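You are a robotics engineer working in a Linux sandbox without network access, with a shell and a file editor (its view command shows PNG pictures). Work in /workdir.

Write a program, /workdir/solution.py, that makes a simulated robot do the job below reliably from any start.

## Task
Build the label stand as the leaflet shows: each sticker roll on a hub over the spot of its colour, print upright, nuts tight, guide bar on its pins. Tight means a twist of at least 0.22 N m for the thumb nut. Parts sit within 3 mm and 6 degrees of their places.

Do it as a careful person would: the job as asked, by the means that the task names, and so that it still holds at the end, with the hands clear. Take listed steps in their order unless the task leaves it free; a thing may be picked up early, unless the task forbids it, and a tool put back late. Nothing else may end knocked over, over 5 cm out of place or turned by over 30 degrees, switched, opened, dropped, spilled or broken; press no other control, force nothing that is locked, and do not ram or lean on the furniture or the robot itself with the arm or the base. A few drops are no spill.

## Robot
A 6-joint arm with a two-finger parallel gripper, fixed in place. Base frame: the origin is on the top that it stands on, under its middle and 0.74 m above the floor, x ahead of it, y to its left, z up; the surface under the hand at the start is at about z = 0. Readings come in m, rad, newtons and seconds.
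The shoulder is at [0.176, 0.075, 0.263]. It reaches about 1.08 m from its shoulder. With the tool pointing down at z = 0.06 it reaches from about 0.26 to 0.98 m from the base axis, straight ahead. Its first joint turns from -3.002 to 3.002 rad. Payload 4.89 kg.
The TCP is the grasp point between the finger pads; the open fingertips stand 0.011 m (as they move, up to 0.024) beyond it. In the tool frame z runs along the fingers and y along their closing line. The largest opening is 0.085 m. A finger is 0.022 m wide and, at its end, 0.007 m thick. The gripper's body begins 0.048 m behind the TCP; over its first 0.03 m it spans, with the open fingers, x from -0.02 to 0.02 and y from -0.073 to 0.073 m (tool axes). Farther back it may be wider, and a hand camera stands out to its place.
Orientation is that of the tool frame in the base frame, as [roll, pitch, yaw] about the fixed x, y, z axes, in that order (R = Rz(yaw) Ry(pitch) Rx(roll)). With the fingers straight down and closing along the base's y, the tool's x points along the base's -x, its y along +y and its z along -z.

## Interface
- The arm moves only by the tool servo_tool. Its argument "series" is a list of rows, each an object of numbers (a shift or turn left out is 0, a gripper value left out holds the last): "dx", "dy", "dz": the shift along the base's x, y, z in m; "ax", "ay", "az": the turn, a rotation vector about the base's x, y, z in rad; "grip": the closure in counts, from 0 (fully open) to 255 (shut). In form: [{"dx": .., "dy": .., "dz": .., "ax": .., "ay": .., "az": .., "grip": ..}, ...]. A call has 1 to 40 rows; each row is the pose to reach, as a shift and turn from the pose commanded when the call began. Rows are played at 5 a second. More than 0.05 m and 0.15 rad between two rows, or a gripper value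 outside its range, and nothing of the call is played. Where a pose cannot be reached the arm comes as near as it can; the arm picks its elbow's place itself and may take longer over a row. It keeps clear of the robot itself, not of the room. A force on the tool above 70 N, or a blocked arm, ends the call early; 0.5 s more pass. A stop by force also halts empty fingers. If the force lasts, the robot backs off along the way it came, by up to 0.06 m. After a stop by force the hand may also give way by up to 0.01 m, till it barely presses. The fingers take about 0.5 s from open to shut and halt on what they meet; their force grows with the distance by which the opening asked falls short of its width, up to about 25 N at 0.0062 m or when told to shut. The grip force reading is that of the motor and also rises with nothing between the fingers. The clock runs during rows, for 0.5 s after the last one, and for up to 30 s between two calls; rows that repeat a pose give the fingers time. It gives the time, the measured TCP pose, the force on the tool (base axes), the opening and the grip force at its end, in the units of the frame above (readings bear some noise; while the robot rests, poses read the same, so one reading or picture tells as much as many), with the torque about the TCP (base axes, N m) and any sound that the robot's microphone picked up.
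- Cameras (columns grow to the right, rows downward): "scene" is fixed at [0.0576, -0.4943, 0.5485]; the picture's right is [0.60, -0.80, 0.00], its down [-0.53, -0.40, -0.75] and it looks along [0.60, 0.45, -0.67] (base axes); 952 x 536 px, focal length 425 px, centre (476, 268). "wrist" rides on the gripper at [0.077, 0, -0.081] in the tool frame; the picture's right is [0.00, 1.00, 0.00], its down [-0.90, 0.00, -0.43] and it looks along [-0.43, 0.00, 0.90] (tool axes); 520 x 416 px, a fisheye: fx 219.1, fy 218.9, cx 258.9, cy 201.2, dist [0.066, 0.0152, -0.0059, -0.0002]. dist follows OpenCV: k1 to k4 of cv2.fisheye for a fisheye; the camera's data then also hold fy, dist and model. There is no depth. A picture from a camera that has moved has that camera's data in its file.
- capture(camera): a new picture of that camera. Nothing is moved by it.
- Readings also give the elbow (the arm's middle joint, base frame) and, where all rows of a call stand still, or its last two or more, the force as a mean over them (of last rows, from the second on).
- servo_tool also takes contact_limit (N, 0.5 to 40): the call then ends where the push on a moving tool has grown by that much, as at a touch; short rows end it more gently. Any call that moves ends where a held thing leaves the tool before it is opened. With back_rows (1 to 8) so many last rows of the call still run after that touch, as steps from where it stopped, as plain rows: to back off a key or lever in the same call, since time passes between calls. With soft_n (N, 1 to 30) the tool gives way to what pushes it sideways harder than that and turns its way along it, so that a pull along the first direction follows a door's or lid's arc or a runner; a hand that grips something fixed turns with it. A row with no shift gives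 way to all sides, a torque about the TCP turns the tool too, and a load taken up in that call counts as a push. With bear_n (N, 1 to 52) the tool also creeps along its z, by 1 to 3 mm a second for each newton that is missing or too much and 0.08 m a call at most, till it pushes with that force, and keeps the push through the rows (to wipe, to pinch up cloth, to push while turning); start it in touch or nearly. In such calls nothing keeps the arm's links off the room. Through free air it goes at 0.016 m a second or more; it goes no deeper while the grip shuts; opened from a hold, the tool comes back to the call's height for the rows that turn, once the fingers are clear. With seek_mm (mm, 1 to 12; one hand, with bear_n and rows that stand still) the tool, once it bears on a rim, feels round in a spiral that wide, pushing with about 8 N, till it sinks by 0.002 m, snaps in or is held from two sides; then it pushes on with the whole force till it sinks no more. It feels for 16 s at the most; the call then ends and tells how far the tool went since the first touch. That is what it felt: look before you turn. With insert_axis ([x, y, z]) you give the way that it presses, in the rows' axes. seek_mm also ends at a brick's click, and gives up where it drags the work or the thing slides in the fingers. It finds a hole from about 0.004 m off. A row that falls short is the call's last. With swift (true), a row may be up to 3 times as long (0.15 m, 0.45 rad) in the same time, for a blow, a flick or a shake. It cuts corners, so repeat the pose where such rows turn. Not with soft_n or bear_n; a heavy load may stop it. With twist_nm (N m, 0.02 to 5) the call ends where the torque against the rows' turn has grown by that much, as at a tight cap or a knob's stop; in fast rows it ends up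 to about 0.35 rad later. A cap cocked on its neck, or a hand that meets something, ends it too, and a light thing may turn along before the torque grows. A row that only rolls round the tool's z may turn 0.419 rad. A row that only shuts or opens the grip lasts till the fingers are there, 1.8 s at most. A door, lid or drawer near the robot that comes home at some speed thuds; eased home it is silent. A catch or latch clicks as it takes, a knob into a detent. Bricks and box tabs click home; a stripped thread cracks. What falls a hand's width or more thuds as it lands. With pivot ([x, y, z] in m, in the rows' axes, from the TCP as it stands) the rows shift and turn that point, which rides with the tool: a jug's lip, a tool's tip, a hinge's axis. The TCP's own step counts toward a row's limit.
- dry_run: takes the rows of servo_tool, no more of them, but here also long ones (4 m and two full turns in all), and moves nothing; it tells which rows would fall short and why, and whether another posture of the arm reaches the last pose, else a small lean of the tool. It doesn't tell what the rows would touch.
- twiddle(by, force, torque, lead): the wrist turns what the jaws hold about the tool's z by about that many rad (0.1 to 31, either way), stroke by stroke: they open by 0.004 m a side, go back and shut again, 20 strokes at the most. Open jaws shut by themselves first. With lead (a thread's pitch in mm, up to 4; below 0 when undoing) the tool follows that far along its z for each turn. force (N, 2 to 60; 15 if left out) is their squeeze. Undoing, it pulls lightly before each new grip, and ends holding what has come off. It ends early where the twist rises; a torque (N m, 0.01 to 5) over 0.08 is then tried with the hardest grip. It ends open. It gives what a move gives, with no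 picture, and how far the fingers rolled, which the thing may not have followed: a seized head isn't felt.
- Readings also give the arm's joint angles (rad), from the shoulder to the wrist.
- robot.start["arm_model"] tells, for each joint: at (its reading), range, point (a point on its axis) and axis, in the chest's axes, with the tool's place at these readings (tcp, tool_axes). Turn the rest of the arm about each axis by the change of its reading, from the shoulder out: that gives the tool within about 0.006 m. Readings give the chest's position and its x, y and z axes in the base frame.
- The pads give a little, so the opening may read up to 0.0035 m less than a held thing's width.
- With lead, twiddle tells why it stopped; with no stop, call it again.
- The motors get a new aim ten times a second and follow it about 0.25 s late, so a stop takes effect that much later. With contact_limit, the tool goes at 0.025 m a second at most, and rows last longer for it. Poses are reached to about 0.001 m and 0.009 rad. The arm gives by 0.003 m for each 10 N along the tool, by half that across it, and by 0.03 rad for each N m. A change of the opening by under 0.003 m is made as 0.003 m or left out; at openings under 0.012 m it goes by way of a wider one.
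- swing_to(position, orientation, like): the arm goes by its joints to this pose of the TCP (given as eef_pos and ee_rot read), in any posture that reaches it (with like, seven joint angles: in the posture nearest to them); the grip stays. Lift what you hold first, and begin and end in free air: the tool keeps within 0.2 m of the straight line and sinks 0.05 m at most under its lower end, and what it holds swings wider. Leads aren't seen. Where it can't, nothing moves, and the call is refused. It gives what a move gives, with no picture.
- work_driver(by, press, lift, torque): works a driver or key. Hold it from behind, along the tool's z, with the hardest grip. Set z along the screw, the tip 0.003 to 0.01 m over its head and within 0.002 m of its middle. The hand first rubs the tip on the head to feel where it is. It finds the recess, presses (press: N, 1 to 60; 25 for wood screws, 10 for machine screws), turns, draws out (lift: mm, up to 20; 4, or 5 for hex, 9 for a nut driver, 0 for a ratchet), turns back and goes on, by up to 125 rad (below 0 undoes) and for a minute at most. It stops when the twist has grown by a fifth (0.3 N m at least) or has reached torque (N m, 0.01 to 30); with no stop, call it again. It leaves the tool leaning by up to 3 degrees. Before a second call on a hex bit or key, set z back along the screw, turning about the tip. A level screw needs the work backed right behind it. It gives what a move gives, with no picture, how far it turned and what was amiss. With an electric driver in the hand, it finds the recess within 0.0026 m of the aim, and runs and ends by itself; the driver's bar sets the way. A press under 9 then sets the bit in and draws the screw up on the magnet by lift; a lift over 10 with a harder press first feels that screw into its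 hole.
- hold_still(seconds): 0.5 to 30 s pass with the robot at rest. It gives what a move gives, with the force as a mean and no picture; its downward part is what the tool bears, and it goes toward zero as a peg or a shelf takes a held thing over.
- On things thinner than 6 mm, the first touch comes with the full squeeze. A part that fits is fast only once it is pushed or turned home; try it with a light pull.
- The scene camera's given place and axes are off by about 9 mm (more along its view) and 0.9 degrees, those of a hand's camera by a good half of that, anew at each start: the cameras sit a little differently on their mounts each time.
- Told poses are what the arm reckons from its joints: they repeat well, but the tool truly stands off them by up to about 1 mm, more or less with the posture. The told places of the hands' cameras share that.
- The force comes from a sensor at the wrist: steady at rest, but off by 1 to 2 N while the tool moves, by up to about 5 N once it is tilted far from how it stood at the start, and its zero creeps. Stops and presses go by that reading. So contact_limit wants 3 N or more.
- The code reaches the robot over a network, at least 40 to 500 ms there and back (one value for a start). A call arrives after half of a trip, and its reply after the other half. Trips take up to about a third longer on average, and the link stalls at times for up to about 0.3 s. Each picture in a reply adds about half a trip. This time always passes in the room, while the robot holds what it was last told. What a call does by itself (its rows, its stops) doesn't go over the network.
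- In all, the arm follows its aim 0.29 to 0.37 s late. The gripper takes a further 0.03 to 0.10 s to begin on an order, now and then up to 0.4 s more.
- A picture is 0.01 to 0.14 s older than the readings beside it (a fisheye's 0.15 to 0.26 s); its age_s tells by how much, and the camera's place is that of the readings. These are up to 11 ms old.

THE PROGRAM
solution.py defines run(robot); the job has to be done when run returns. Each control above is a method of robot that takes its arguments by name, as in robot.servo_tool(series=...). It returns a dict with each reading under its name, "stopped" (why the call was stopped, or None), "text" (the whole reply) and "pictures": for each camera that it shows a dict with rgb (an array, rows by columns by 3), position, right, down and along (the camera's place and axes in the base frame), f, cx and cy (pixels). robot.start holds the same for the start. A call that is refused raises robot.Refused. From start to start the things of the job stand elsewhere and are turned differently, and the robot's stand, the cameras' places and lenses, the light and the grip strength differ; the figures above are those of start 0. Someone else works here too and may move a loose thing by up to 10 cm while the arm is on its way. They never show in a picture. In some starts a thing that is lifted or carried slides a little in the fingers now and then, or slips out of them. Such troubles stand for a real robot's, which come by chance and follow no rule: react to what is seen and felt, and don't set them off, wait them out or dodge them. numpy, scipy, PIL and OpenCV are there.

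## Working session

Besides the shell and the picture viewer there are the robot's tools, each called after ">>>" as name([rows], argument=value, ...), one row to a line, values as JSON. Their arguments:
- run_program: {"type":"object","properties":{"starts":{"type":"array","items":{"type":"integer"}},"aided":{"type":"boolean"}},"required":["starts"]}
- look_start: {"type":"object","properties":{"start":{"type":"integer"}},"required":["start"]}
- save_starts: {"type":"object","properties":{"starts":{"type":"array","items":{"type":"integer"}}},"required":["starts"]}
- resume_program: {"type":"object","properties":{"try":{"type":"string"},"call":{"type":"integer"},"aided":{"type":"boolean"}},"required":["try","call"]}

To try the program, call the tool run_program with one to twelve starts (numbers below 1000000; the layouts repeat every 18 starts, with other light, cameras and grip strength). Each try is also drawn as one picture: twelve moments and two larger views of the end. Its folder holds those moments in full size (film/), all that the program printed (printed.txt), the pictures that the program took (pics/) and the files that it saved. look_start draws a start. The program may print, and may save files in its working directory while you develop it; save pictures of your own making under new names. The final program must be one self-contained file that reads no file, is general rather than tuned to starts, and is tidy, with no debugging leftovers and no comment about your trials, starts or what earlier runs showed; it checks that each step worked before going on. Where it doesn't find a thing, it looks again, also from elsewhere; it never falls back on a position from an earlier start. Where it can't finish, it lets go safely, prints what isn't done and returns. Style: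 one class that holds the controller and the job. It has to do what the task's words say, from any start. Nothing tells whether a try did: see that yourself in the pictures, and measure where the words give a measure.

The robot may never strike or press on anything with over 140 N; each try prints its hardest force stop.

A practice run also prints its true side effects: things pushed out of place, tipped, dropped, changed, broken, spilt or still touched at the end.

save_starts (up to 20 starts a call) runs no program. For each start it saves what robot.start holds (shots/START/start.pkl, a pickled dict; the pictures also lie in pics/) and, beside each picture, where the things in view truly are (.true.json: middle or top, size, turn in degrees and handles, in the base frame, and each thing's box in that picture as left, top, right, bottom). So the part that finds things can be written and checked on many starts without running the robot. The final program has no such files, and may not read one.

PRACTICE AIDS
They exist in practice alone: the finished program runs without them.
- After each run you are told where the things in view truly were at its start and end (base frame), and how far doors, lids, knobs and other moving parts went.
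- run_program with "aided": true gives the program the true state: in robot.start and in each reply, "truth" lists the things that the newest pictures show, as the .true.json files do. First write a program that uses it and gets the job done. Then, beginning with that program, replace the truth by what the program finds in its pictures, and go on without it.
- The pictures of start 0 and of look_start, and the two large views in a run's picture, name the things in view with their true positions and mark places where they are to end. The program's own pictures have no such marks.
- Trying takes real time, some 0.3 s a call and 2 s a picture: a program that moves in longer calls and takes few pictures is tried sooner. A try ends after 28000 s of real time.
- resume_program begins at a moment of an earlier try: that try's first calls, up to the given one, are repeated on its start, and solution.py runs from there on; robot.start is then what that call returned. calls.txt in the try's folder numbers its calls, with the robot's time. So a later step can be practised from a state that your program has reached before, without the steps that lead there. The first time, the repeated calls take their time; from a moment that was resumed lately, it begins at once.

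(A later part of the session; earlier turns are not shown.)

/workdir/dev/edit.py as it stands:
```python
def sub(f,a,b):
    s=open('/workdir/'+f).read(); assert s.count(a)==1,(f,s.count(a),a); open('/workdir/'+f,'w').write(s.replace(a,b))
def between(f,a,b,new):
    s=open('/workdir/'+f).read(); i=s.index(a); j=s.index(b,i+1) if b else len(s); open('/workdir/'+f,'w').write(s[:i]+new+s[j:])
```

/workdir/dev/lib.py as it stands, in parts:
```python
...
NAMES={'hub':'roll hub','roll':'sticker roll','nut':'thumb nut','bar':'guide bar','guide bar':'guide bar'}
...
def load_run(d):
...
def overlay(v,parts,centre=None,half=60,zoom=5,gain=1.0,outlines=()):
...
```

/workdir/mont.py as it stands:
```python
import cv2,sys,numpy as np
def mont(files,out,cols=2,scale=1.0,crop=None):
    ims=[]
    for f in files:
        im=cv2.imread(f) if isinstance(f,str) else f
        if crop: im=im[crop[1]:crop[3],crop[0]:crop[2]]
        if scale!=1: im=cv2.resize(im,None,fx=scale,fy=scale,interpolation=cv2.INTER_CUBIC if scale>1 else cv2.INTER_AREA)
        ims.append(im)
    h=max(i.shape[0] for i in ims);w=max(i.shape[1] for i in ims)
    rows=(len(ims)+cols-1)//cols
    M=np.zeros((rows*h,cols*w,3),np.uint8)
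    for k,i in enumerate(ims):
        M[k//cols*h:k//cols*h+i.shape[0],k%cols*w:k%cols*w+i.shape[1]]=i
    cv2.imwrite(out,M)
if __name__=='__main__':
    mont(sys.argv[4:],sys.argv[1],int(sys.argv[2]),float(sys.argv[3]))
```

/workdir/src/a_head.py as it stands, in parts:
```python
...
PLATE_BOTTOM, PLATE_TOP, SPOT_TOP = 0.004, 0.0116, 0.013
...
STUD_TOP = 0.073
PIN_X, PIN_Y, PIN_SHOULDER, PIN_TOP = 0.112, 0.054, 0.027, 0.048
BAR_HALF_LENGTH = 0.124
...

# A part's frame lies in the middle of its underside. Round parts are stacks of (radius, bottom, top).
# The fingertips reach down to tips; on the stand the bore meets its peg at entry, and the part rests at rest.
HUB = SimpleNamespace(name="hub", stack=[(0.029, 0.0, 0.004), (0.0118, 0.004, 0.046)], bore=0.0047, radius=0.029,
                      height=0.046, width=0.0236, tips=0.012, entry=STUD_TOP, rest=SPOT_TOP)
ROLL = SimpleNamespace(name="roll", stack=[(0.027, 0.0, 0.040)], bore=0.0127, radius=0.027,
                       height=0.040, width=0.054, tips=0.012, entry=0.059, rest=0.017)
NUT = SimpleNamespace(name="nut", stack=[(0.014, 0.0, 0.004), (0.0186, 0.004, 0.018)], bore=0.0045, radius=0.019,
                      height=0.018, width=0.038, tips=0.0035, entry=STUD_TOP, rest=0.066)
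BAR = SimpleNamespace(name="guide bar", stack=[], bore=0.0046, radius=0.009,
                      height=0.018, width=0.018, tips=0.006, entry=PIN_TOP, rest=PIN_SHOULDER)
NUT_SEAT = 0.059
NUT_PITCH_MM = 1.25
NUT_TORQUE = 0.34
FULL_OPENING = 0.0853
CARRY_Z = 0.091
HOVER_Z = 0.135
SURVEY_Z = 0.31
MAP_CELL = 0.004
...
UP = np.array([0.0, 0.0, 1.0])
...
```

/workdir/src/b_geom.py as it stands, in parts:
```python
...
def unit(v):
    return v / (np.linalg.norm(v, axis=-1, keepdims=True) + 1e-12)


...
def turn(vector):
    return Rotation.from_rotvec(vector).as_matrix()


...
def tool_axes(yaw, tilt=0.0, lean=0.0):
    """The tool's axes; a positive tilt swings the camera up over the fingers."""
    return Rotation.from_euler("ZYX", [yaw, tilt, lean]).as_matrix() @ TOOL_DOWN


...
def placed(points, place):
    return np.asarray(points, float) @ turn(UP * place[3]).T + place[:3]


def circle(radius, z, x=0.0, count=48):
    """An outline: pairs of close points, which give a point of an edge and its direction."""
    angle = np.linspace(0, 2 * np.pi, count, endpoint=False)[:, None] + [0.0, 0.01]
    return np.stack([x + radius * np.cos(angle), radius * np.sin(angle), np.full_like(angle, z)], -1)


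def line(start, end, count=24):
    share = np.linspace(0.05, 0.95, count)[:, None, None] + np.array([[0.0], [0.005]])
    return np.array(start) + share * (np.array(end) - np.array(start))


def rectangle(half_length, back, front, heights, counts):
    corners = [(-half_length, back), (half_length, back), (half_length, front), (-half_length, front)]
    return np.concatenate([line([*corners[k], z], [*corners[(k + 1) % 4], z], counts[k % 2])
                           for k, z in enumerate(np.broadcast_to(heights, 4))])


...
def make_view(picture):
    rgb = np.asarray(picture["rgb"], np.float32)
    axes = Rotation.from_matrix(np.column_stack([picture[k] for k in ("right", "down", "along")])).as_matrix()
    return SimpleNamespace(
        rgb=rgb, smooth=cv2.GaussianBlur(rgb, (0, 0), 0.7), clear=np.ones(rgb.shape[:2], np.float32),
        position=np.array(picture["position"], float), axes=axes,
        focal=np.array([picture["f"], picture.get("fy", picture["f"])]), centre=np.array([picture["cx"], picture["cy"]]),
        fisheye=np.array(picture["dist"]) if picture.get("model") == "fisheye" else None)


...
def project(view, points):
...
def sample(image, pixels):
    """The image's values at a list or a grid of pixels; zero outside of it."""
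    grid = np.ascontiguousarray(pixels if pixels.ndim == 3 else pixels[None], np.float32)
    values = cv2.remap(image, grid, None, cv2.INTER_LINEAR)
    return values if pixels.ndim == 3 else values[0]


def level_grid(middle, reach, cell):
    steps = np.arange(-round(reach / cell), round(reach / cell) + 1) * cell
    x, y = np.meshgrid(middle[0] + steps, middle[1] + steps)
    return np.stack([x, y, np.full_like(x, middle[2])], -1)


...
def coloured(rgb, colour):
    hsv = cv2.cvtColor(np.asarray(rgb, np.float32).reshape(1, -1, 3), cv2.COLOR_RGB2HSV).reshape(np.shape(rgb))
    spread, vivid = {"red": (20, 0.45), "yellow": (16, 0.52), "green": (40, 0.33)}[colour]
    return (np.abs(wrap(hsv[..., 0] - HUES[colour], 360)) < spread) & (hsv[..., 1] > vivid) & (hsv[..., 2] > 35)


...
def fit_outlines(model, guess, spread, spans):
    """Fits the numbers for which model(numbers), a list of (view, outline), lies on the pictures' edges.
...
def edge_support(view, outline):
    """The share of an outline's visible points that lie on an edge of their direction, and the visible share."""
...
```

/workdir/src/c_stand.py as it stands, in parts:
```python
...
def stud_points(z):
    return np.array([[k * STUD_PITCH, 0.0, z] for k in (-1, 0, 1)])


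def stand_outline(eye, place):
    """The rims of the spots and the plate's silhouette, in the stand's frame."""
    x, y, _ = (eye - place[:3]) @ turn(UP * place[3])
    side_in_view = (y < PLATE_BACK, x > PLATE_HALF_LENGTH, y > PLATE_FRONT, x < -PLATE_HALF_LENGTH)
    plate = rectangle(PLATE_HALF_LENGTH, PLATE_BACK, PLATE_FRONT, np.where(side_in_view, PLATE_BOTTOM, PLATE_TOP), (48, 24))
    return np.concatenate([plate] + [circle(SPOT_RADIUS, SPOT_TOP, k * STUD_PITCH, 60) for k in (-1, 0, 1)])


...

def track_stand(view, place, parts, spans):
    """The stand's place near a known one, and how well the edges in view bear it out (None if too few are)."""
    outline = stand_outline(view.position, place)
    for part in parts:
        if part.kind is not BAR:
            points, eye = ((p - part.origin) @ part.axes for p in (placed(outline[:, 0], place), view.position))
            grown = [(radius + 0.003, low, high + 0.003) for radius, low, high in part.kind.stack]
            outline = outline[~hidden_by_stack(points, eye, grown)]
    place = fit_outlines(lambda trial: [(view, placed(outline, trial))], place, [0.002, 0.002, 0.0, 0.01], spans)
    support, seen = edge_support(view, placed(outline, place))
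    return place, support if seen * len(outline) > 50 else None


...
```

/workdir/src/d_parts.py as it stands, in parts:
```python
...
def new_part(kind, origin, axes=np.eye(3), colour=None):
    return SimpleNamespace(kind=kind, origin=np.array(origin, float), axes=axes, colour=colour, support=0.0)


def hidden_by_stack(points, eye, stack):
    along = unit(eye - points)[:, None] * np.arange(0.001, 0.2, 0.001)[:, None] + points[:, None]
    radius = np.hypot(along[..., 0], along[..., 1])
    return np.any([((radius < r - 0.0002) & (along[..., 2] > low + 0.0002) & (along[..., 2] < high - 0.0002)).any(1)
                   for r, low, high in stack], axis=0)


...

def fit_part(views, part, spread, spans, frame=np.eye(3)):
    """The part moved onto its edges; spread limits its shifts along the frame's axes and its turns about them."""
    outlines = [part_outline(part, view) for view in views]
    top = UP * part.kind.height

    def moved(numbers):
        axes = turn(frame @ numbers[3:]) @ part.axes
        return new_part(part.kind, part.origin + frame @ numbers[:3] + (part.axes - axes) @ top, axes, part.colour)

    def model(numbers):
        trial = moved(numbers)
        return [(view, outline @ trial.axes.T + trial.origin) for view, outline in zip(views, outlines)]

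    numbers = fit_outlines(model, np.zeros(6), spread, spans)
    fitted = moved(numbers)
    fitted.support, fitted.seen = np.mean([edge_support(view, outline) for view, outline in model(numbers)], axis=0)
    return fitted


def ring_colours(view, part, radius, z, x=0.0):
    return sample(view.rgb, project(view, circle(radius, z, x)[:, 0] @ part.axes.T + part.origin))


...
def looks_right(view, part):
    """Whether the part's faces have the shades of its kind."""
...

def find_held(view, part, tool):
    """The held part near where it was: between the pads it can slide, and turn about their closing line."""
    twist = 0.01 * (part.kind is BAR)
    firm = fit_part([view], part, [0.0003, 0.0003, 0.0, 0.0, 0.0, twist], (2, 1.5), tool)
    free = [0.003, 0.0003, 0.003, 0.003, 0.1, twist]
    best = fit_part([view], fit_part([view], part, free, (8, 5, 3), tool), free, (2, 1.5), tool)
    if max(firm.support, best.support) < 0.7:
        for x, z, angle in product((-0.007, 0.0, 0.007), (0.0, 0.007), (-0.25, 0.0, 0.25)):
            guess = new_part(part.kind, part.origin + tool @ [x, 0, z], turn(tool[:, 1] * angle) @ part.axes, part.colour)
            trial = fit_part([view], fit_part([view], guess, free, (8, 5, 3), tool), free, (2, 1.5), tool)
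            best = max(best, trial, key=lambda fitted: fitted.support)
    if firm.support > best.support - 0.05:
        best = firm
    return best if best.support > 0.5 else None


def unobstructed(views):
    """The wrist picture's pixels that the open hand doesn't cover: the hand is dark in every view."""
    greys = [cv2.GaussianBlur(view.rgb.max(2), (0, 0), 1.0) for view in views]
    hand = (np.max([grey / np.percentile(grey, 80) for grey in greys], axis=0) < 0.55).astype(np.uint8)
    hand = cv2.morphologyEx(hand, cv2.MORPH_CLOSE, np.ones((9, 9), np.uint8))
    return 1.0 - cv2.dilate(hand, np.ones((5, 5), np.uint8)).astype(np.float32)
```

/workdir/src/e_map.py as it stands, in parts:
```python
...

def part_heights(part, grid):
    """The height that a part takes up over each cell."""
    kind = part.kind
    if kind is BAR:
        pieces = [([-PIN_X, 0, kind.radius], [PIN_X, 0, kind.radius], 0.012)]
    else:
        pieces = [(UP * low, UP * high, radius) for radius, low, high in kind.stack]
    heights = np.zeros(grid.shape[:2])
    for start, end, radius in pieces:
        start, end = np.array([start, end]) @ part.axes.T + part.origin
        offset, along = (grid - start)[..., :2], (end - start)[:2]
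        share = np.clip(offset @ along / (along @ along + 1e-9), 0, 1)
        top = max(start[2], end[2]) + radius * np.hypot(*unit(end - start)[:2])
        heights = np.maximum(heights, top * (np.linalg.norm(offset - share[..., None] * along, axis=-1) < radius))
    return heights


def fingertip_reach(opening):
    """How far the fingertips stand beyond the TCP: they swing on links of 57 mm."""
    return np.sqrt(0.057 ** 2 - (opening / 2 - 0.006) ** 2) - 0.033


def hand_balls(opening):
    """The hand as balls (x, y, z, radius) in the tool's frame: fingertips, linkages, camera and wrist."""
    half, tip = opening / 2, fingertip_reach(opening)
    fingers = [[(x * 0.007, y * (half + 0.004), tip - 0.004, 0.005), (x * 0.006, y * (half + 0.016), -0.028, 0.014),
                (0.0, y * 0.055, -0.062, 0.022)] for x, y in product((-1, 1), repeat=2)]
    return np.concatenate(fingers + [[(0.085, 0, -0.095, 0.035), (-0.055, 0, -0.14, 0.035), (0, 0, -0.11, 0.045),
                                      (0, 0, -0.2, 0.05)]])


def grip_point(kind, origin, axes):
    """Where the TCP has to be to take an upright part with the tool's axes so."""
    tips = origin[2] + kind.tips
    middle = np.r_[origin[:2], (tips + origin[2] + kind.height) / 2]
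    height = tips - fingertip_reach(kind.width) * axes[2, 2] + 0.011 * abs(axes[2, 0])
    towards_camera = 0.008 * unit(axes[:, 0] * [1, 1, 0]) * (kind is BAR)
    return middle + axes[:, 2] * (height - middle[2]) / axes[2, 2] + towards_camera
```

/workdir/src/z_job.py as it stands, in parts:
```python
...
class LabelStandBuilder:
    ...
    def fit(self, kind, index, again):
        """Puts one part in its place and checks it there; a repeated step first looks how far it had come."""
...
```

View /workdir/view/a.png

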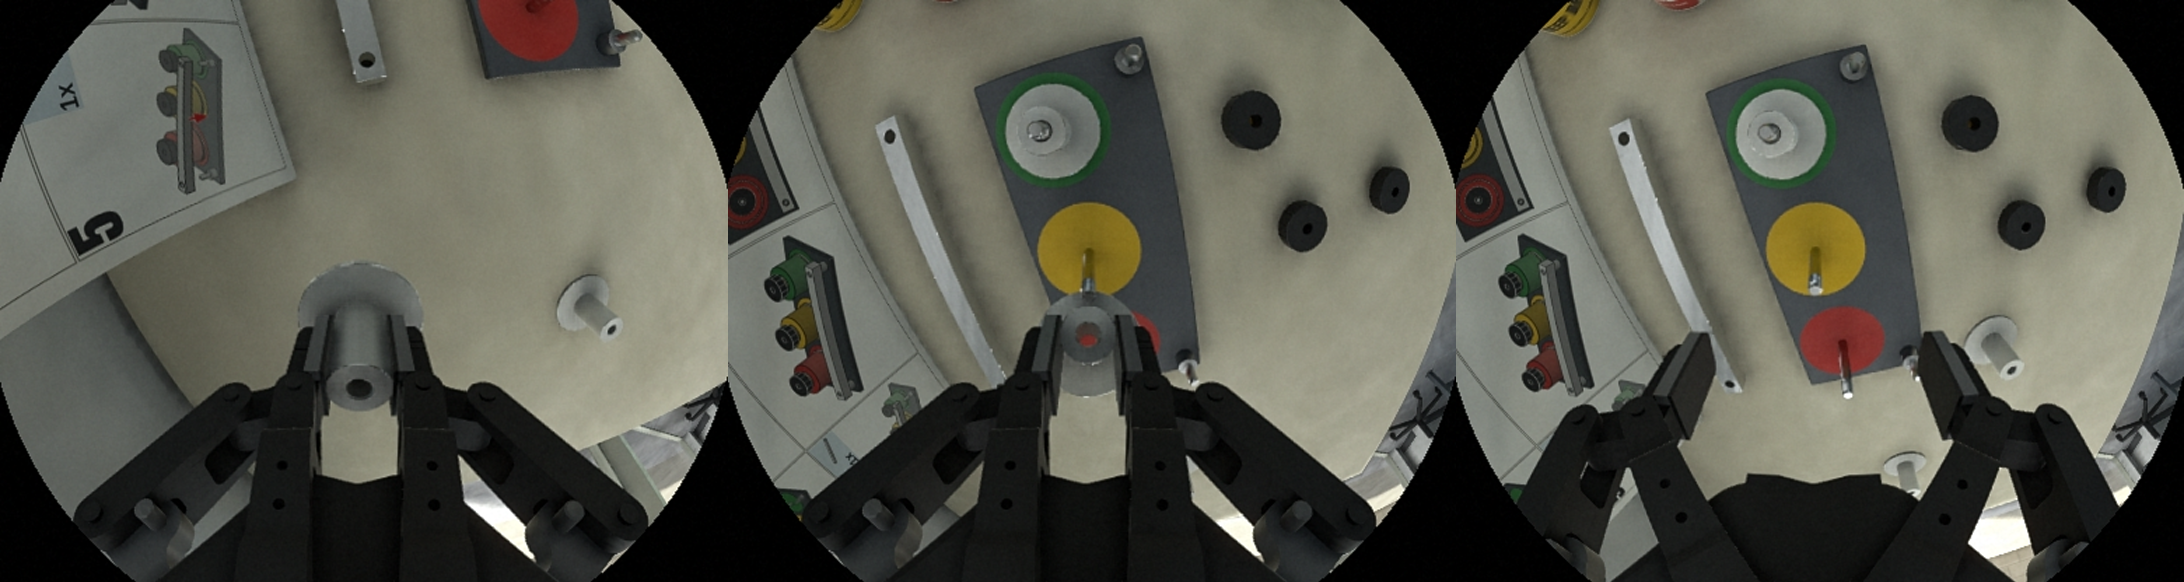

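```bash
cd /workdir && cat >> dev/lib.py <<'EOF'
import re
KINDS={'hub':HUB,'roll':ROLL,'nut':NUT,'guide bar':BAR}
def grips(d):
    """(kind, index of the picture taken at the grip)"""
    D,V=load_run(d);R=[]
    for i in range(1,len(V)):
        if V[i].p['held'] and not V[i-1].p['held']: R.append((KINDS[V[i].p['held'][0]],i-1))
    return V,R
def held_part(v,src=None):
    n,o,a,c=(src or v).p['held'];return new_part(KINDS[n],v.tcp+v.tool@o,v.tool@a,c)
EOF
cat > dev/t14.py <<'EOF'
exec(open('/workdir/dev/lib.py').read())
ims=[]
for d,ii in (('010_start3',(12,13)),('010_start0',(35,)),('010_start1',(37,38,46))):
    V,R=grips(d)
    for i in ii:
        g=max(k for _,k in R if k<=i);p=held_part(V[i],V[g+1]);f=find_held(V[i],p,V[i].tool)
        print(d,i,g,V[g+1].p['held'][1]*1000,(f.origin-V[i].tcp)@V[i].tool*1000)
        ims.append(overlay(V[i],[p,f],gain=1.3,half=62,zoom=4))
mont(ims,'view/a.png',3)
EOF
python3 dev/t14.py
```

```text
010_start3 12 12 [ 0.0468 -0.4194 35.3878] [ 0.0575 -0.4088 35.3878]
010_start3 13 12 [ 0.0468 -0.4194 35.3878] [ 2.1246 -0.0699 35.0228]
010_start0 35 33 [ 0.137  -0.1115 35.9356] [ 1.6277 -0.2149 35.5488]
010_start1 37 36 [ 0.6063 -0.1224 32.0307] [-1.5157 -0.1579 34.1324]
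010_start1 38 36 [ 0.6063 -0.1224 32.0307] [ 0.6071 -0.4489 32.0307]
010_start1 46 43 [ 0.4825 -0.2409 32.7302] [-1.0723 -0.2605 33.5805]
```

View /workdir/view/a.png

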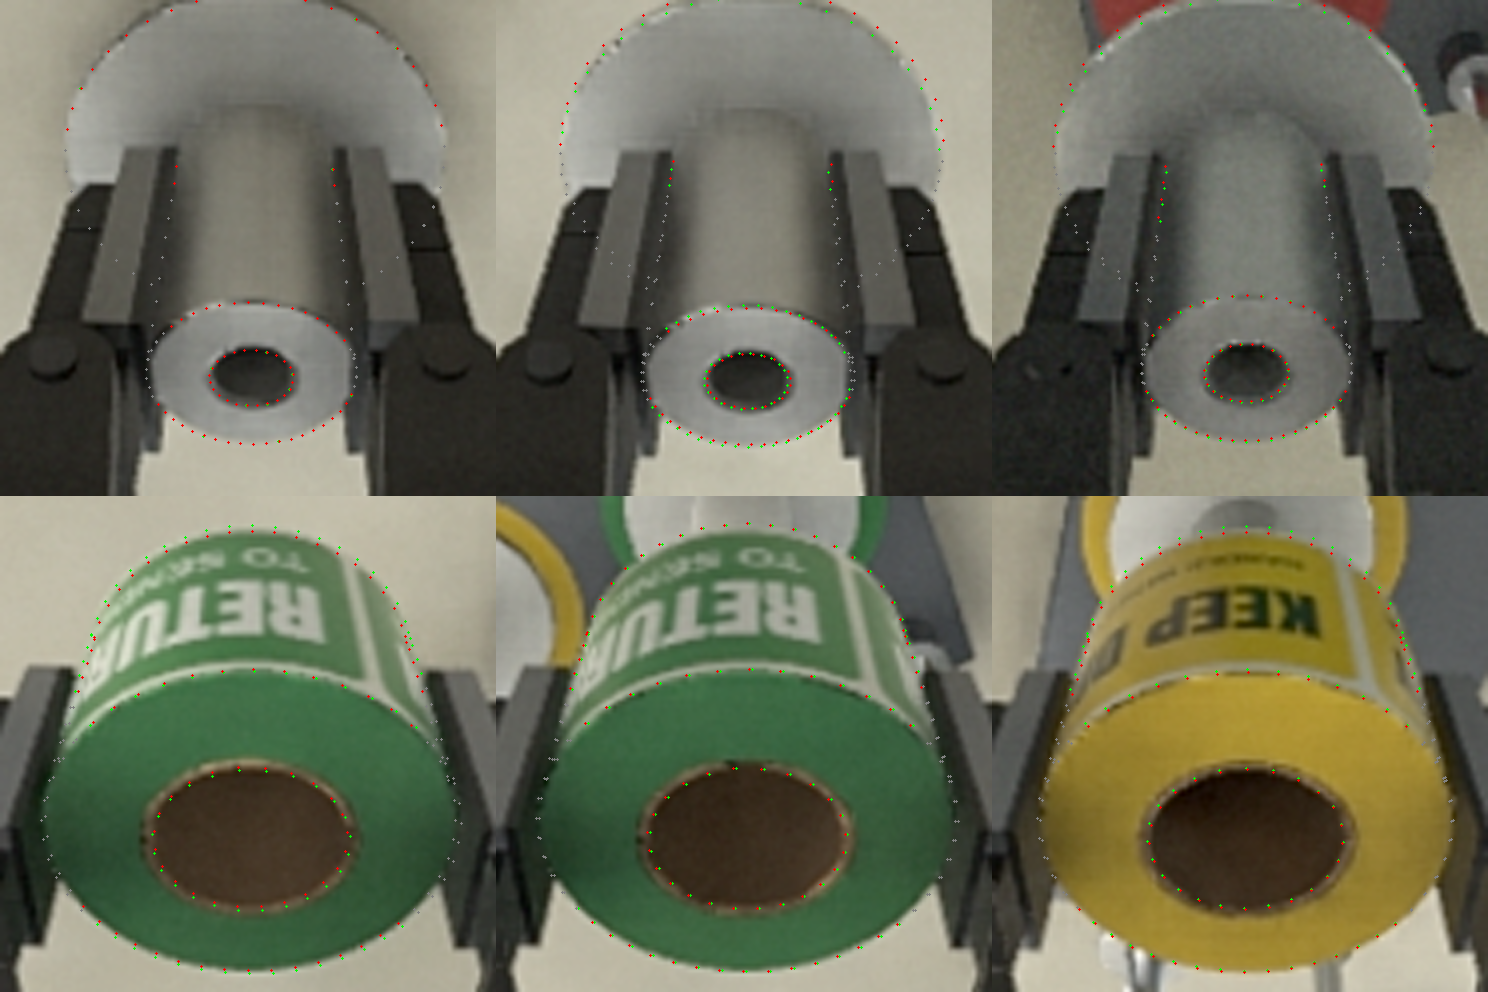

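```bash
cd /workdir && cat > dev/t15.py <<'EOF'
exec(open('/workdir/dev/lib.py').read())
R_={}
def arc(r,z,a0,a1,n=20):
    a=np.linspace(a0,a1,n)[:,None]+[0,0.01];return np.stack([r*np.cos(a),r*np.sin(a),np.full_like(a,z)],-1)
for n in (0,1,2,3,5):
    V,R=grips(f'010_start{n}')
    for k,g in R:
        if k is BAR: continue
        v=V[g];p=held_part(v,V[g+1]);e=v.position-p.origin;y=np.arctan2(e[1],e[0]);rt=k.stack[-1][0]
        def model(x):
            low=circle(x[4],.004) if k is HUB else arc(x[2],x[4],y-.9,y+.9)
            return [(v,np.concatenate([circle(x[2],k.height),circle(x[3],k.height,count=24),low])+p.origin+[x[0],x[1],0])]
        x=fit_outlines(model,[0,0,rt,k.bore,{'hub':.029,'roll':0,'nut':.004}[k.name]],[.002]*5,(3,2,1.5))
        R_.setdefault(k.name,[]).append(np.r_[((p.origin+[x[0],x[1],0]-v.tcp)@v.tool)[:2],(np.r_[x[:2],0]@v.tool)[0],x[2:]]*1000)
for k,v in R_.items(): print(k,np.median(v,0).round(2),np.subtract(*np.percentile(v,[84,16],axis=0)).round(2)/2)
EOF
python3 dev/t15.py; grep -h -B6 -A2 "seek_mm" runs/010_start0/log.txt | cut -c1-330 | sed 's/stopped in row.*two sides;//; s/the force on the tool.*//' | head -20
```

```text
hub [-0.45 -0.18 -0.06 11.47  5.   28.95] [3.175 0.21  0.26  0.16  0.345 0.285]
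roll [ 0.16 -0.14  0.03 26.9  12.62  2.44] [0.565 0.12  0.04  0.06  0.09  0.43 ]
nut [-0.05 -0.16  0.11 18.56  4.42  4.6 ] [0.32  0.155 0.07  0.12  0.135 0.425]
  #41 capture pic15
= measure_held None hub  o[ 1.7 -0.4 35.4] z[-0.035 -0.005 -0.999] s0.69 tilt0.0 TRUE d[-0.4 -0.4  0.9] tilt2
= follow_stand True [ 730.75 -234.12    0.27] -0.00
  #42 t85.8 servo  [ 646.1 -233.9  114.4] [-7.5 -2.  -0.3] F [-0.1, -0.5, -0.4] op 0.0232  
> slide_on [-0.085  0.     0.013]
  #43 t87.5 servo {'contact_limit': 5.0} [ 645.8 -233.9  107.8] [-7.5 -2.  -0.3] F [0.0, 0.3, -0.2] op 0.0232 stopped in row 4: 
  #44 t94.8 servo {'bear_n': 8, 'seek_mm': 3} [ 645.8 -234.    48.2] [-7.4 -1.8 -0.2] F [-0.3, -0.4, 0.9] op 0.0232   {'the tool went since the first touch': [-0.0004, -0.0003, -0.0588]}
  #45 t96.2 servo {'contact_limit': 5.0} [ 645.8 -234.    48.2] [-7.4 -1.8 -0.2] F [-0.3, -0.4, 0.7] op 0.0232 stopped in row 1: 
  #46 t97.8 servo  [ 645.8 -234.    48.2] [-7.4 -1.8 -0.2] F [-0.2, -0.2, 0.7] op 0.0372  
--
  #114 capture pic36
= measure_held None hub  o[ 1.6 -0.2 35.5] z[-0.021 -0.002 -1.   ] s0.86 tilt0.3 TRUE d[-0.5  0.4  0.2] tilt1
= follow_stand True [ 730.33 -233.93    0.27] -0.04
  #115 t221.0 servo  [ 816.4 -234.5  114.8] [-7.3 -1.   0.1] F [-0.1, -1.0, 0.0] op 0.0237  
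> slide_on [0.085 0.    0.013]
  #116 t222.7 servo {'contact_limit': 5.0} [ 816.  -234.2  108.3] [-7.3 -1.   0.1] F [-1.1, -0.2, 0.3] op 0.0237 stopped in row 4: 
  #117 t228.8 servo {'bear_n': 8, 'seek_mm': 3} [ 815.5 -233.7   49.1] [-7.3 -1.1  0.1] F [-0.3, -1.4, 0.7] op 0.0232   {'the tool went since the first touch': [-0.0006, 0.0004, -0.0589]}
  #118 t230.2 servo {'contact_limit': 5.0} [ 815.6 -233.7   49.1] [-7.3 -1.1  0.1] F [0.1, -1.1, 0.7] op 0.0232 stopped in row 1: 
  #119 t231.9 servo  [ 815.6 -233.7   49.1] [-7.3 -1.1  0.1] F [0.0, -0.9, 0.1] op 0.0377  
```

```bash
cd /workdir && cat > dev/t16.py <<'EOF'
exec(open('/workdir/dev/lib.py').read())
ims=[]
for n in (0,1,2,3):
    V,R=grips(f'010_start{n}')
    for k,g in [r for r in R if r[0] is ROLL][-3:]:
        v=V[g];p=held_part(v,V[g+1]);e=v.position-p.origin;y=np.arctan2(e[1],e[0])
        a,z=np.meshgrid(y+np.linspace(-1,1,270),np.linspace(.04,0,200))
        im=sample(v.rgb,project(v,np.stack([.027*np.cos(a),.027*np.sin(a),z],-1)+p.origin))
        ink=np.abs(np.diff(cv2.GaussianBlur(im,(0,0),2),axis=1)).sum(2).mean(1);ink/=ink.max()
        im=np.pad(im,((2,2),(0,60),(0,0))).astype(np.uint8)[...,::-1].copy()
        for r,q in enumerate(ink): im[r+2,272:272+int(q*55)]=255
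        ims.append(im)
mont(ims,'view/a.png',3)
EOF
python3 dev/t16.py
```

```text
(no output)
```

View /workdir/view/a.png

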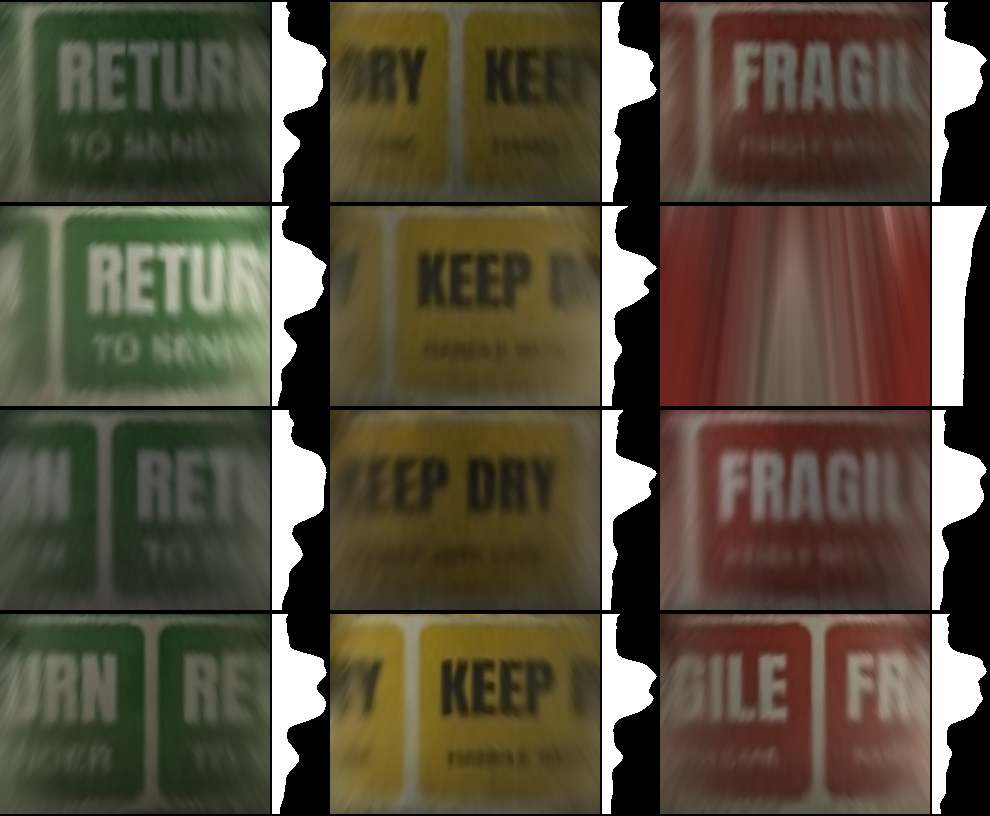

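```bash
cd /workdir && cp -r src dev/src_v1 && python3 - <<'EOF'
exec(open('dev/edit.py').read())
between('src/a_head.py',"# A part's frame","NUT_SEAT",'''# A part's frame lies in the middle of its underside. Round parts are stacks of (radius, bottom, top).
# The fingertips reach down to tips; on the stand the bore meets its peg at entry, and the part rests at rest.
HUB = SimpleNamespace(name="hub", stack=[(0.029, 0.0, 0.004), (0.0116, 0.004, 0.046)], bore=0.005, radius=0.029,
                      height=0.046, width=0.0236, tips=0.012, entry=STUD_TOP, rest=SPOT_TOP)
ROLL = SimpleNamespace(name="roll", stack=[(0.0269, 0.0, 0.040)], bore=0.0126, radius=0.027,
                       height=0.040, width=0.054, tips=0.012, entry=0.059, rest=0.017)
NUT = SimpleNamespace(name="nut", stack=[(0.014, 0.0, 0.0044), (0.0186, 0.0044, 0.018)], bore=0.0044, radius=0.019,
                      height=0.018, width=0.038, tips=0.0035, entry=STUD_TOP, rest=0.066)
BAR = SimpleNamespace(name="guide bar", bore=0.0046, radius=0.009,
                      height=0.018, width=0.018, tips=0.005, entry=PIN_TOP, rest=PIN_SHOULDER)
LABEL_MARGIN = 0.0023
''')
sub('src/a_head.py','CARRY_Z = 0.091\n','')
sub('src/b_geom.py','''clear=np.ones(rgb.shape[:2], np.float32),''','''clear=np.ones(rgb.shape[:2], np.float32), blockers=[],''')
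between('src/c_stand.py','def track_stand','    place = fit_outlines(lambda','''def track_stand(view, place, parts, spans):
    """The stand's place near a known one, and how well the edges in view bear it out (None if too few are)."""
    outline = stand_outline(view.position, place)
    outline = outline[in_sight(placed(outline[:, 0], place), view.position, parts)]
''')
between('src/d_parts.py','def hidden_by_stack','def fit_part','''def on_part(points, part):
    return np.asarray(points) @ part.axes.T + part.origin


def middle_of(part):
    return on_part(UP * part.kind.height / 2, part)


def as_stack(part):
    """The part's bulk as a stack of cylinders, with the frame that it stands in."""
    if part.kind is BAR:
        return SimpleNamespace(origin=middle_of(part), axes=part.axes[:, [1, 2, 0]],
                               stack=[(0.011, -BAR_HALF_LENGTH, BAR_HALF_LENGTH)])
    return SimpleNamespace(origin=part.origin, axes=part.axes, stack=part.kind.stack)


def lowest(part):
    bulk = as_stack(part)
    return bulk.origin[2] + min(z * bulk.axes[2, 2] - min(radius, part.kind.radius) * np.hypot(*bulk.axes[:2, 2])
                                for radius, *ends in bulk.stack for z in ends)


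def hidden_by_stack(points, eye, stack, margin=-0.0002):
    along = unit(eye - points)[:, None] * np.arange(0.001, 0.2, 0.0015)[:, None] + points[:, None]
    radius = np.hypot(along[..., 0], along[..., 1])
    return np.any([((radius < r + margin) & (along[..., 2] > low - margin) & (along[..., 2] < high + margin)).any(1)
                   for r, low, high in stack], axis=0)


def in_sight(points, eye, parts):
    """Which of the points none of the parts hides."""
    seen = np.ones(len(points), bool)
    for bulk in map(as_stack, parts):
        seen &= ~hidden_by_stack((points - bulk.origin) @ bulk.axes, (eye - bulk.origin) @ bulk.axes, bulk.stack, 0.003)
    return seen


def bar_outline(part):
    """The edges of the bar's upper face."""
    quarter = round(np.arctan2(-part.axes[2, 1], part.axes[2, 2]) / (np.pi / 2))
    pieces = [rectangle(BAR_HALF_LENGTH, -BAR.radius, BAR.radius, BAR.radius, (36, 6))]
    if quarter % 2 == 0:
        pieces += [circle(BAR.bore, BAR.radius, x, 20) for x in (-PIN_X, PIN_X)]
    return np.concatenate(pieces) @ turn([quarter * np.pi / 2, 0.0, 0.0]).T + UP * BAR.radius


def round_outline(kind, eye):
    """The rims and flanks of a round part that show from the eye."""
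    below, above = eye[2] < 0, eye[2] > kind.height
    pieces = [circle(kind.bore, z, count=24) for z, shows in ((0.0, below), (kind.height, above)) if shows]
    for radius, low, high in kind.stack:
        if high - low < 0.01:
            pieces.append(circle(radius, high if kind is HUB and not below else low))
            continue
        margin = LABEL_MARGIN * (kind is ROLL)
        pieces.append(circle(radius, high - margin * (not above)))
        if kind is not HUB:
            pieces.append(circle(radius, low + margin * (not below)))
        distance = np.hypot(*eye[:2])
        if distance > 2 * radius:
            for side in (-1, 1):
                angle = np.arctan2(eye[1], eye[0]) + side * np.arccos(radius / distance)
                x, y = radius * np.cos(angle), radius * np.sin(angle)
                pieces.append(line([x, y, low], [x, y, high], round(330 * (high - low))))
    outline = np.concatenate(pieces)
    return outline[~hidden_by_stack(outline[:, 0], eye, kind.stack)]


def part_outline(part, view):
    """The part's edges that this view can see, in the part's own frame."""
    if part.kind is BAR:
        return bar_outline(part)
    return round_outline(part.kind, (view.position - part.origin) @ part.axes)


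''')
sub('src/d_parts.py','''    top = UP * part.kind.height
''','''    shown = [in_sight(on_part(outline[:, 0], part), view.position, view.blockers)
             for view, outline in zip(views, outlines)]
    pairs = [(view, outline[mask]) for view, outline, mask in zip(views, outlines, shown) if mask.sum() > 8]
    if not pairs:
        return new_part(part.kind, part.origin, part.axes, part.colour)
    top = UP * part.kind.height
''')
sub('src/d_parts.py','''[(view, outline @ trial.axes.T + trial.origin) for view, outline in zip(views, outlines)]''','''[(view, on_part(outline, trial)) for view, outline in pairs]''')
sub('src/d_parts.py','''    fitted.support, fitted.seen = np.mean([edge_support(view, outline) for view, outline in model(numbers)], axis=0)
''','''    support, seen = np.array([edge_support(view, outline) for view, outline in model(numbers)]).T
    counts = seen * [len(outline) for _, outline in pairs]
    fitted.support, fitted.seen = support @ counts / max(counts.sum(), 1), counts.sum() / sum(map(len, outlines))
''')
sub('src/d_parts.py','colour=colour, support=0.0)','colour=colour, support=0.0, seen=0.0)')
sub('src/d_parts.py','project(view, circle(radius, z, x)[:, 0] @ part.axes.T + part.origin))','project(view, on_part(circle(radius, z, x)[:, 0], part)))')
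between('src/d_parts.py','def find_held','def unobstructed','''def find_held(view, part, tool):
    """The held part near where it was: between the pads it can slide down, and turn about their closing line."""
    free = [0.003, 0.0003, 0.003, 0.003, 0.1, 0.01 * (part.kind is BAR)]

    def refitted(drop, angle, spans=(8, 5, 3)):
        axes = turn(tool[:, 1] * angle) @ part.axes
        origin = part.origin + (part.axes - axes)[:, 2] * part.kind.height - UP * drop
        rough = fit_part([view], new_part(part.kind, origin, axes, part.colour), free, spans, tool)
        return fit_part([view], rough, free, (2, 1.5), tool)

    fits = [refitted(0.0, 0.0, ()), refitted(0.0, 0.0)]
    for angles in ((0.0,), (-0.25, 0.25), (-0.55, 0.55, -0.85, 0.85)):
        if max(fit.support for fit in fits) < 0.7:
            fits += [refitted(*change) for change in product(np.arange(0.0, 0.8 * part.kind.height, 0.006), angles)]
    best = max(fits, key=lambda fit: fit.support)
    if best.support < 0.5:
        return None
    if part.kind is BAR:
        return best
    rim = circle(part.kind.stack[-1][0], part.kind.height)[:, 0]
    shift = np.linalg.norm(project(view, on_part(rim, best)) - project(view, on_part(rim, part)), axis=1).mean()
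    return part if shift < 1.2 and best.axes[:, 2] @ part.axes[:, 2] > np.cos(0.05) else best


''')
open('src/d_z_fallen.py','w').write('''# ---------------------------------------------------------------- finding a part that has fallen

def edge_channels(view, known):
    """For each of eight directions, how clearly the pixels lie near such an edge; known points are left out."""
    down, right = np.gradient(np.log(view.smooth + 10), axis=(0, 1))
    doubled = ((right + 1j * down) ** 2).sum(2)
    strength = (np.clip(np.sqrt(np.abs(doubled)) / 0.06 - 0.2, 0, 1) * view.clear).astype(np.float32)
    for pixel in np.round(project(view, known)).astype(int).tolist():
        cv2.circle(strength, pixel, 2, 0.0, -1)
    channels = np.array([cv2.GaussianBlur(cv2.dilate(strength * np.sin(np.angle(doubled) / 2 - k * np.pi / 8) ** 8,
                                                     np.ones((3, 3))), (0, 0), 1.2) for k in range(8)], np.float32)
    return channels - 0.5 * np.roll(channels, 4, axis=0)


def attitudes(kind):
    """The ways in which a part may lie, about evenly spread."""
    if kind is BAR:
        angles = product(np.arange(0, np.pi, 0.05), (-0.3, -0.15, 0.0, 0.15, 0.3))
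    else:
        angles = [(yaw, tilt) for tilt in np.arange(0, 3.2 if kind is HUB else 1.6, np.pi / 12)
                  for yaw in np.linspace(0, 2 * np.pi, 1 + round(23 * abs(np.sin(tilt))), endpoint=False)]
    return Rotation.from_euler("ZY", list(angles)).as_matrix()


def guess_fallen(views, kind, middle, floor):
    """The poses within 5 cm of a point in which the part's outline meets most edges in all of the views."""
    offsets = np.concatenate([level_grid(UP * z, 0.052, 0.004).reshape(-1, 3) for z in np.arange(-0.012, 0.013, 0.006)])
    centres = [np.r_[middle[:2], floor + z] for z in (0.02, 0.05, 0.08)]
    width = views[0].clear.shape[1]
    shifts = [[np.round(project(view, centre + offsets) - project(view, centre)).astype(np.int32) @ np.int32([1, width])
               for view in views] for centre in centres]
    guesses = []
    for axes in attitudes(kind):
        parts = [new_part(kind, centre - axes[:, 2] * kind.height / 2, axes) for centre in centres]
        outlines = [part_outline(parts[0], view)[::2] for view in views]
        for part, part_shifts in zip(parts, shifts):
            score = -1.0 * (lowest(part) + offsets[:, 2] < floor - 0.006)
            for view, outline, shift in zip(views, outlines, part_shifts):
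                start, end = np.moveaxis(project(view, on_part(outline, part)), 1, 0)
                channel = np.round(np.arctan2(*(end - start).T[::-1]) * 8 / np.pi) % 8
                index = (channel * view.clear.size + np.round(start) @ [1, width]).astype(np.int32)
                score = score + view.channels.take(index[:, None] + shift, mode="clip").mean(0) / len(views)
            guesses.append((score.max(), new_part(kind, part.origin + offsets[score.argmax()], axes)))
    chosen = []
    for _, part in sorted(guesses, key=lambda guess: -guess[0]):
        if sum(np.linalg.norm(middle_of(part) - middle_of(other)) < 0.015 for other in chosen) < 4 and len(chosen) < 16:
            chosen.append(part)
    return chosen


def has_its_shade(view, part):
    """The share of the part's bulk that shows in the shade of its kind."""
    bulk = as_stack(part)
    radius, low, high = bulk.stack[-1]
    points = np.concatenate([circle(0.7 * radius, z, count=8)[:, 0] for z in np.linspace(low, high, 9)[1:-1]])
    rgb = sample(view.rgb, project(view, on_part(points, bulk)))
    light = rgb.max(1) / np.median(view.rgb.max(2)[view.clear > 0])
    if part.kind is ROLL:
        return min(1.0, 1.6 * coloured(rgb, part.colour).mean())
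    if part.kind is NUT:
        return np.mean((light < 0.6) & (saturation(rgb) < 0.4) | brassy(rgb))
    return np.mean((light > 0.35) & (saturation(rgb) < 0.35))


def saturation(rgb):
    return np.ptp(rgb, axis=-1) / (rgb.max(-1) + 1)


def brassy(rgb):
    return (saturation(rgb) > 0.4) & (rgb[..., 0] > rgb[..., 1]) & (rgb[..., 1] > 0.6 * rgb[..., 0])


def right_way_up(views, part):
    """The part, turned over if the views show that it is: a nut's brass is below, a label's headline above."""
    evidence = 0.0
    for view in views:
        eye = unit((view.position - middle_of(part)) @ part.axes)
        if part.kind is NUT:
            face = ring_colours(view, part, 0.009, part.kind.height + 0.002 if eye[2] > 0 else 0.002)
            evidence += eye[2] * (1 - 3 * brassy(face).mean())
        elif part.kind is ROLL and np.hypot(*eye[:2]) > 0.3:
            angle, z = np.meshgrid(np.arctan2(eye[1], eye[0]) + np.linspace(-0.8, 0.8, 44),
                                   [0.012, 0.014, 0.016, 0.024, 0.026, 0.028])
            side = np.stack([ROLL.radius * np.cos(angle), ROLL.radius * np.sin(angle), z], -1)
            shade = np.log(sample(view.rgb, project(view, on_part(side, part))) + 10)
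            lower, upper = np.abs(shade - gaussian_filter1d(shade, 4, axis=1)).reshape(2, -1).mean(1) + 0.01
            evidence += np.hypot(*eye[:2]) * np.log(upper / lower)
    if evidence > -0.1:
        return part
    _, low, high = part.kind.stack[-1]
    return new_part(part.kind, on_part(UP * (low + high), part), part.axes * [1, -1, -1], part.colour)


def find_fallen(views, kind, colour, middle, floor):
    """The parts of a kind near a point, however they lie, the clearest first."""
    spread, found = [0.005] * 3 + [0.15] * 3, []
    for part in guess_fallen(views, kind, middle, floor):
        part.colour = colour
        if np.mean([has_its_shade(view, part) for view in views]) < 0.4:
            continue
        part = fit_part(views, right_way_up(views, fit_part(views, part, spread, (6, 4, 2))), spread, (3, 2, 1.5))
        if kind is BAR and not any(looks_right(view, part) for view in views):
            axes = part.axes @ turn([np.pi / 2, 0.0, 0.0])
            part = fit_part(views, new_part(BAR, middle_of(part) - axes[:, 2] * BAR.radius, axes), spread, (2, 1.5))
        if (part.support > 0.55 and part.seen > 0.4 and lowest(part) > floor - 0.005
                and np.mean([has_its_shade(view, part) for view in views]) > 0.55):
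            found.append(part)
    return sorted(found, key=lambda part: -part.support)


''')
between('src/e_map.py','def part_heights','def fingertip_reach','''def part_heights(part, grid):
    """The height that a part takes up over each cell."""
    bulk = as_stack(part)
    points = on_part(np.concatenate([circle(ring, z, count=96)[:, 0] for radius, low, high in bulk.stack
                                     for ring in np.arange(radius - 0.002, 0.0, -0.002)
                                     for z in np.arange(high, low, -0.002)]), bulk)
    columns, rows = np.round((points - grid[0, 0])[:, :2] / MAP_CELL).astype(int).clip(0, len(grid) - 1).T
    heights = np.zeros(grid.shape[:2])
    np.maximum.at(heights, (rows, columns), points[:, 2])
    return heights


''')
sub('src/e_map.py','(0, 0, -0.2, 0.05)]])','(0, 0, -0.19, 0.05), (0, 0, -0.26, 0.06)]])')
between('src/e_map.py','def grip_point',None,'''def grip_point(part, axes):
    """Where the TCP has to be to take a part with the tool's axes so."""
    kind = part.kind
    middle = on_part(UP * (kind.tips + kind.height) / 2, part)
    tips = max(middle[2] - 0.017, lowest(part) + (kind.tips if part.axes[2, 2] > 0.8 else NUT.tips))
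    height = tips - fingertip_reach(kind.width) * axes[2, 2] + 0.011 * abs(axes[2, 0])
    towards_camera = 0.008 * unit(axes[:, 0] * [1, 1, 0]) * (kind is BAR)
    return middle + axes[:, 2] * (height - middle[2]) / axes[2, 2] + towards_camera


def righting(axis, yaw):
    """The tool's axes that hold a part with this axis (in the tool's frame) as upright as the table leaves room
    for, and the tilt that the part then still has."""
    axes = tool_axes(yaw)
    limit = 0.55 if axis[0] < -0.5 * abs(axis[1]) else 1.05
    tilt = np.arccos(np.clip(-axis[2], -1, 1))
    return turn(unit(np.cross(axes @ axis, UP)) * min(tilt, limit)) @ axes, max(0.0, tilt - limit)


''')
EOF
cat > dev/t17.py <<'EOF'
exec(open('/workdir/dev/lib.py').read())
# replays the in-hand estimates
for d in sys.argv[1:]:
    V,R=grips(d)
    for k,g in R:
        v=V[g];p=fit_part([v],held_part(v,V[g+1]),[0.003, 0.003, 0.0, 0.0, 0.0, 0.02 * (k is BAR)],(6,3,1.5));i=g+1
        o,a=(p.origin-v.tcp)@v.tool,v.tool.T@p.axes
        while i<len(V) and V[i].p['held']:
            v=V[i];q=new_part(k,v.tcp+v.tool@o,v.tool@a);f=find_held(v,q,v.tool)
            if f is None: print(d,i,k.name,None)
            else:
                t=min([t for t in v.p['truth'] if t['name']==NAMES[k.name]],key=lambda t:np.linalg.norm(t['centre']-v.tcp))
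                if f is not q: print(d,i,k.name,((f.origin-q.origin)@v.tool*1000).round(1),round(f.support,2),'err',((middle_of(f)-t['centre'])@v.tool*1000).round(1),'tilt',np.degrees(np.arccos(min(1,f.axes[2,2]))).round(1),t['tilt'])
                o,a=(f.origin-v.tcp)@v.tool,v.tool.T@f.axes
                if k is BAR:
                    pl=v.p['place'];P=[new_part(kk,placed(s,pl)) for kk,z in ((HUB,.013),(ROLL,.017),(NUT,.059)) for s in stud_points(z)]
                    n,s=track_stand(v,pl,P+[f],(5,2.5,1.5));print('     stand',((n-pl)*1000).round(1),s)
            i+=1
EOF
python3 dev/t17.py 010_start0 010_start1 010_start2 010_start3 010_start4 010_start5
```

```text
010_start0 42 roll [-0.8  0.1 -0.2] 0.92 err [-0.1 -0.1 -0.6] tilt 0.3 0
010_start0 43 roll [ 0.4 -0.2  0.5] 0.81 err [-0.3 -0.1  0. ] tilt 0.3 0
010_start0 56 roll [ 0.2 -0.5  0.3] 0.89 err [ 0.8 -0.4 -0.2] tilt 0.8 1
010_start0 86 guide bar [0.3 0.  0.2] 0.75 err [-0.2  0.2 -0. ] tilt 0.2 0
     stand [ 0.1  0.2  0.  -0.3] 0.9391891891891891
010_start0 87 guide bar [ 0.2 -0.1 -0.3] 0.88 err [-0.7  0.2  0.1] tilt 0.9 0
     stand [-0.1 -0.   0.  -0.3] 1.0
010_start0 88 guide bar [-0.3  0.   0.3] 0.96 err [-0.4 -0.3 -0. ] tilt 0.7 0
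     stand [ 0.3 -0.2  0.  -0.9] 0.9705882352941176
010_start1 82 guide bar [0.1 0.3 2.1] 0.79 err [ 1.4 -1.4  2.8] tilt 1.3 0
     stand [ 0.5 -0.5  0.   0.8] 0.98125
010_start1 83 guide bar [-0.  -0.4 -3.1] 0.8 err [-0.2  1.3 -0.1] tilt 0.9 0
     stand [0.2 0.2 0.  1.4] 0.9857142857142858
010_start1 84 guide bar [0.2 0.  2. ] 0.97 err [-0.7  1.2  1.3] tilt 0.4 0
     stand [0.  0.  0.  4.3] 0.9868421052631579
010_start2 23 hub [-21.4  -0.6   7.3] 0.71 err [-16.5  -0.3   9.1] tilt 15.7 0
010_start2 25 hub [22.2  0.6 -6.2] 0.73 err [-0.1 -0.2  1.5] tilt 1.7 0
010_start2 30 hub [-18.1  -0.5  -1. ] 0.68 err [-11.6  -0.2   2.4] tilt 19.2 0
010_start2 31 hub [18.3  0.8  2. ] 0.77 err [-0.6  0.1  0.7] tilt 1.0 0
010_start2 32 hub [-2.8 -0.2 10.3] 0.72 err [-5.2  0.  11.3] tilt 5.0 0
010_start2 82 guide bar [ 0.4 -0.1  1.3] 0.85 err [0.6 0.5 0.7] tilt 0.1 0
     stand [-0.2  0.9  0.  -8.3] 0.7291666666666666
010_start2 83 guide bar [-0.9  0.  -1.2] 0.92 err [-0.1 -1.2  0.1] tilt 0.5 0
     stand [ 0.1 -0.2  0.  -2. ] 1.0
010_start2 84 guide bar [ 0.3 -0.1 -0.3] 0.97 err [ 0.  -0.7 -0.4] tilt 0.1 0
     stand [-0.1 -0.1  0.   6.5] 0.9701492537313433
010_start3 28 hub [ 0.7  0.6 -0.2] 0.75 err [ 0.9 -0.7 -0.4] tilt 1.0 0
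010_start3 51 roll [ 0.7 -0.2  0.2] 0.84 err [ 0.3 -0.2 -0.9] tilt 0.3 1
010_start3 66 nut [-0.6  0.1 -0.4] 0.92 err [-0.3 -1.4 -1. ] tilt 0.5 0
010_start3 88 guide bar [-0.1  0.4  0.6] 0.79 err [-0.4 -0.3 -0.5] tilt 0.4 0
     stand [0.2 0.2 0.  1.9] 0.9890710382513661
010_start3 89 guide bar [ 0.3 -0.4 -0.7] 0.84 err [-0.8 -0.2 -0.8] tilt 0.2 0
     stand [-0.1 -0.2  0.   2.2] 0.9841269841269841
010_start3 94 guide bar [-0.2  0.1  0. ] 0.83 err [-0.6 -0.6 -0.3] tilt 0.1 0
     stand [-0.3 -0.1  0.   1.5] 0.9939024390243902
010_start3 95 guide bar [-0.1 -0.3  0.1] 0.92 err [-0.5 -0.9 -0.9] tilt 0.3 0
     stand [-0.5  0.1  0.   5.4] 1.0
010_start3 100 guide bar [-0.2 -0.1  0.1] 0.87 err [-0.2 -0.6  0. ] tilt 0.1 0
     stand [-0.2  0.3  0.   1.7] 0.9938271604938271
010_start3 101 guide bar [ 0.7 -0.   2.1] 0.93 err [-0.3 -0.7 -0.1] tilt 0.3 1
     stand [-0.2  0.   0.   2.4] 0.9846153846153847
010_start3 106 guide bar [-0.4 -0.1 -0.2] 0.84 err [-0.8 -0.1 -0.8] tilt 0.1 0
     stand [-0.1  0.2  0.   1.3] 0.9938271604938271
010_start3 107 guide bar [ 0.2 -0.1 -0.1] 0.9 err [-0.5 -0.6 -0.3] tilt 0.1 0
     stand [-0.3  0.   0.   3.4] 1.0
010_start3 112 guide bar [-0.1  0.  -0.4] 0.79 err [-0.8 -1.1 -1.3] tilt 0.1 0
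     stand [-0.2  0.1  0.   1.8] 0.9814814814814815
010_start3 113 guide bar [ 0.3 -0.1  0. ] 0.88 err [-0.4 -0.8 -0.6] tilt 0.0 0
     stand [-0.4  0.1  0.   3.7] 1.0
010_start4 28 hub [-0.7  0.4  2.9] 0.72 err [ 0.1 -0.3 -0.4] tilt 1.0 0
010_start4 29 hub [-2.5 -0.2  5. ] 0.79 err [ 0.4 -0.1 -0.1] tilt 3.0 2
010_start5 24 hub [-26.   -0.2  14.8] 0.77 err [-0.3  0.3  1. ] tilt 43.2 43
010_start5 31 hub [ 2.   0.6 -0.6] 0.82 err [ 1.3  0.4 -0.6] tilt 0.3 2
010_start5 52 roll [-0.1 -0.5 -0.3] 0.8 err [-0.4 -0.1  0.3] tilt 0.3 0
010_start5 101 guide bar [-0.2 -0.  -0.2] 0.77 err [-0.4  0.4  0. ] tilt 0.2 0
     stand [-0.2  0.3  0.   1.5] 0.9875
010_start5 102 guide bar [ 0.1 -0.1  0.3] 0.87 err [-0.8  0.5  0.4] tilt 0.6 0
     stand [ 0.1 -0.2  0.   2.4] 1.0
010_start5 103 guide bar [ 0.2  0.2 -0. ] 0.94 err [0.4 0.4 0.5] tilt 0.3 0
     stand [-0.1 -0.   0.  -1.6] 0.9722222222222222
```

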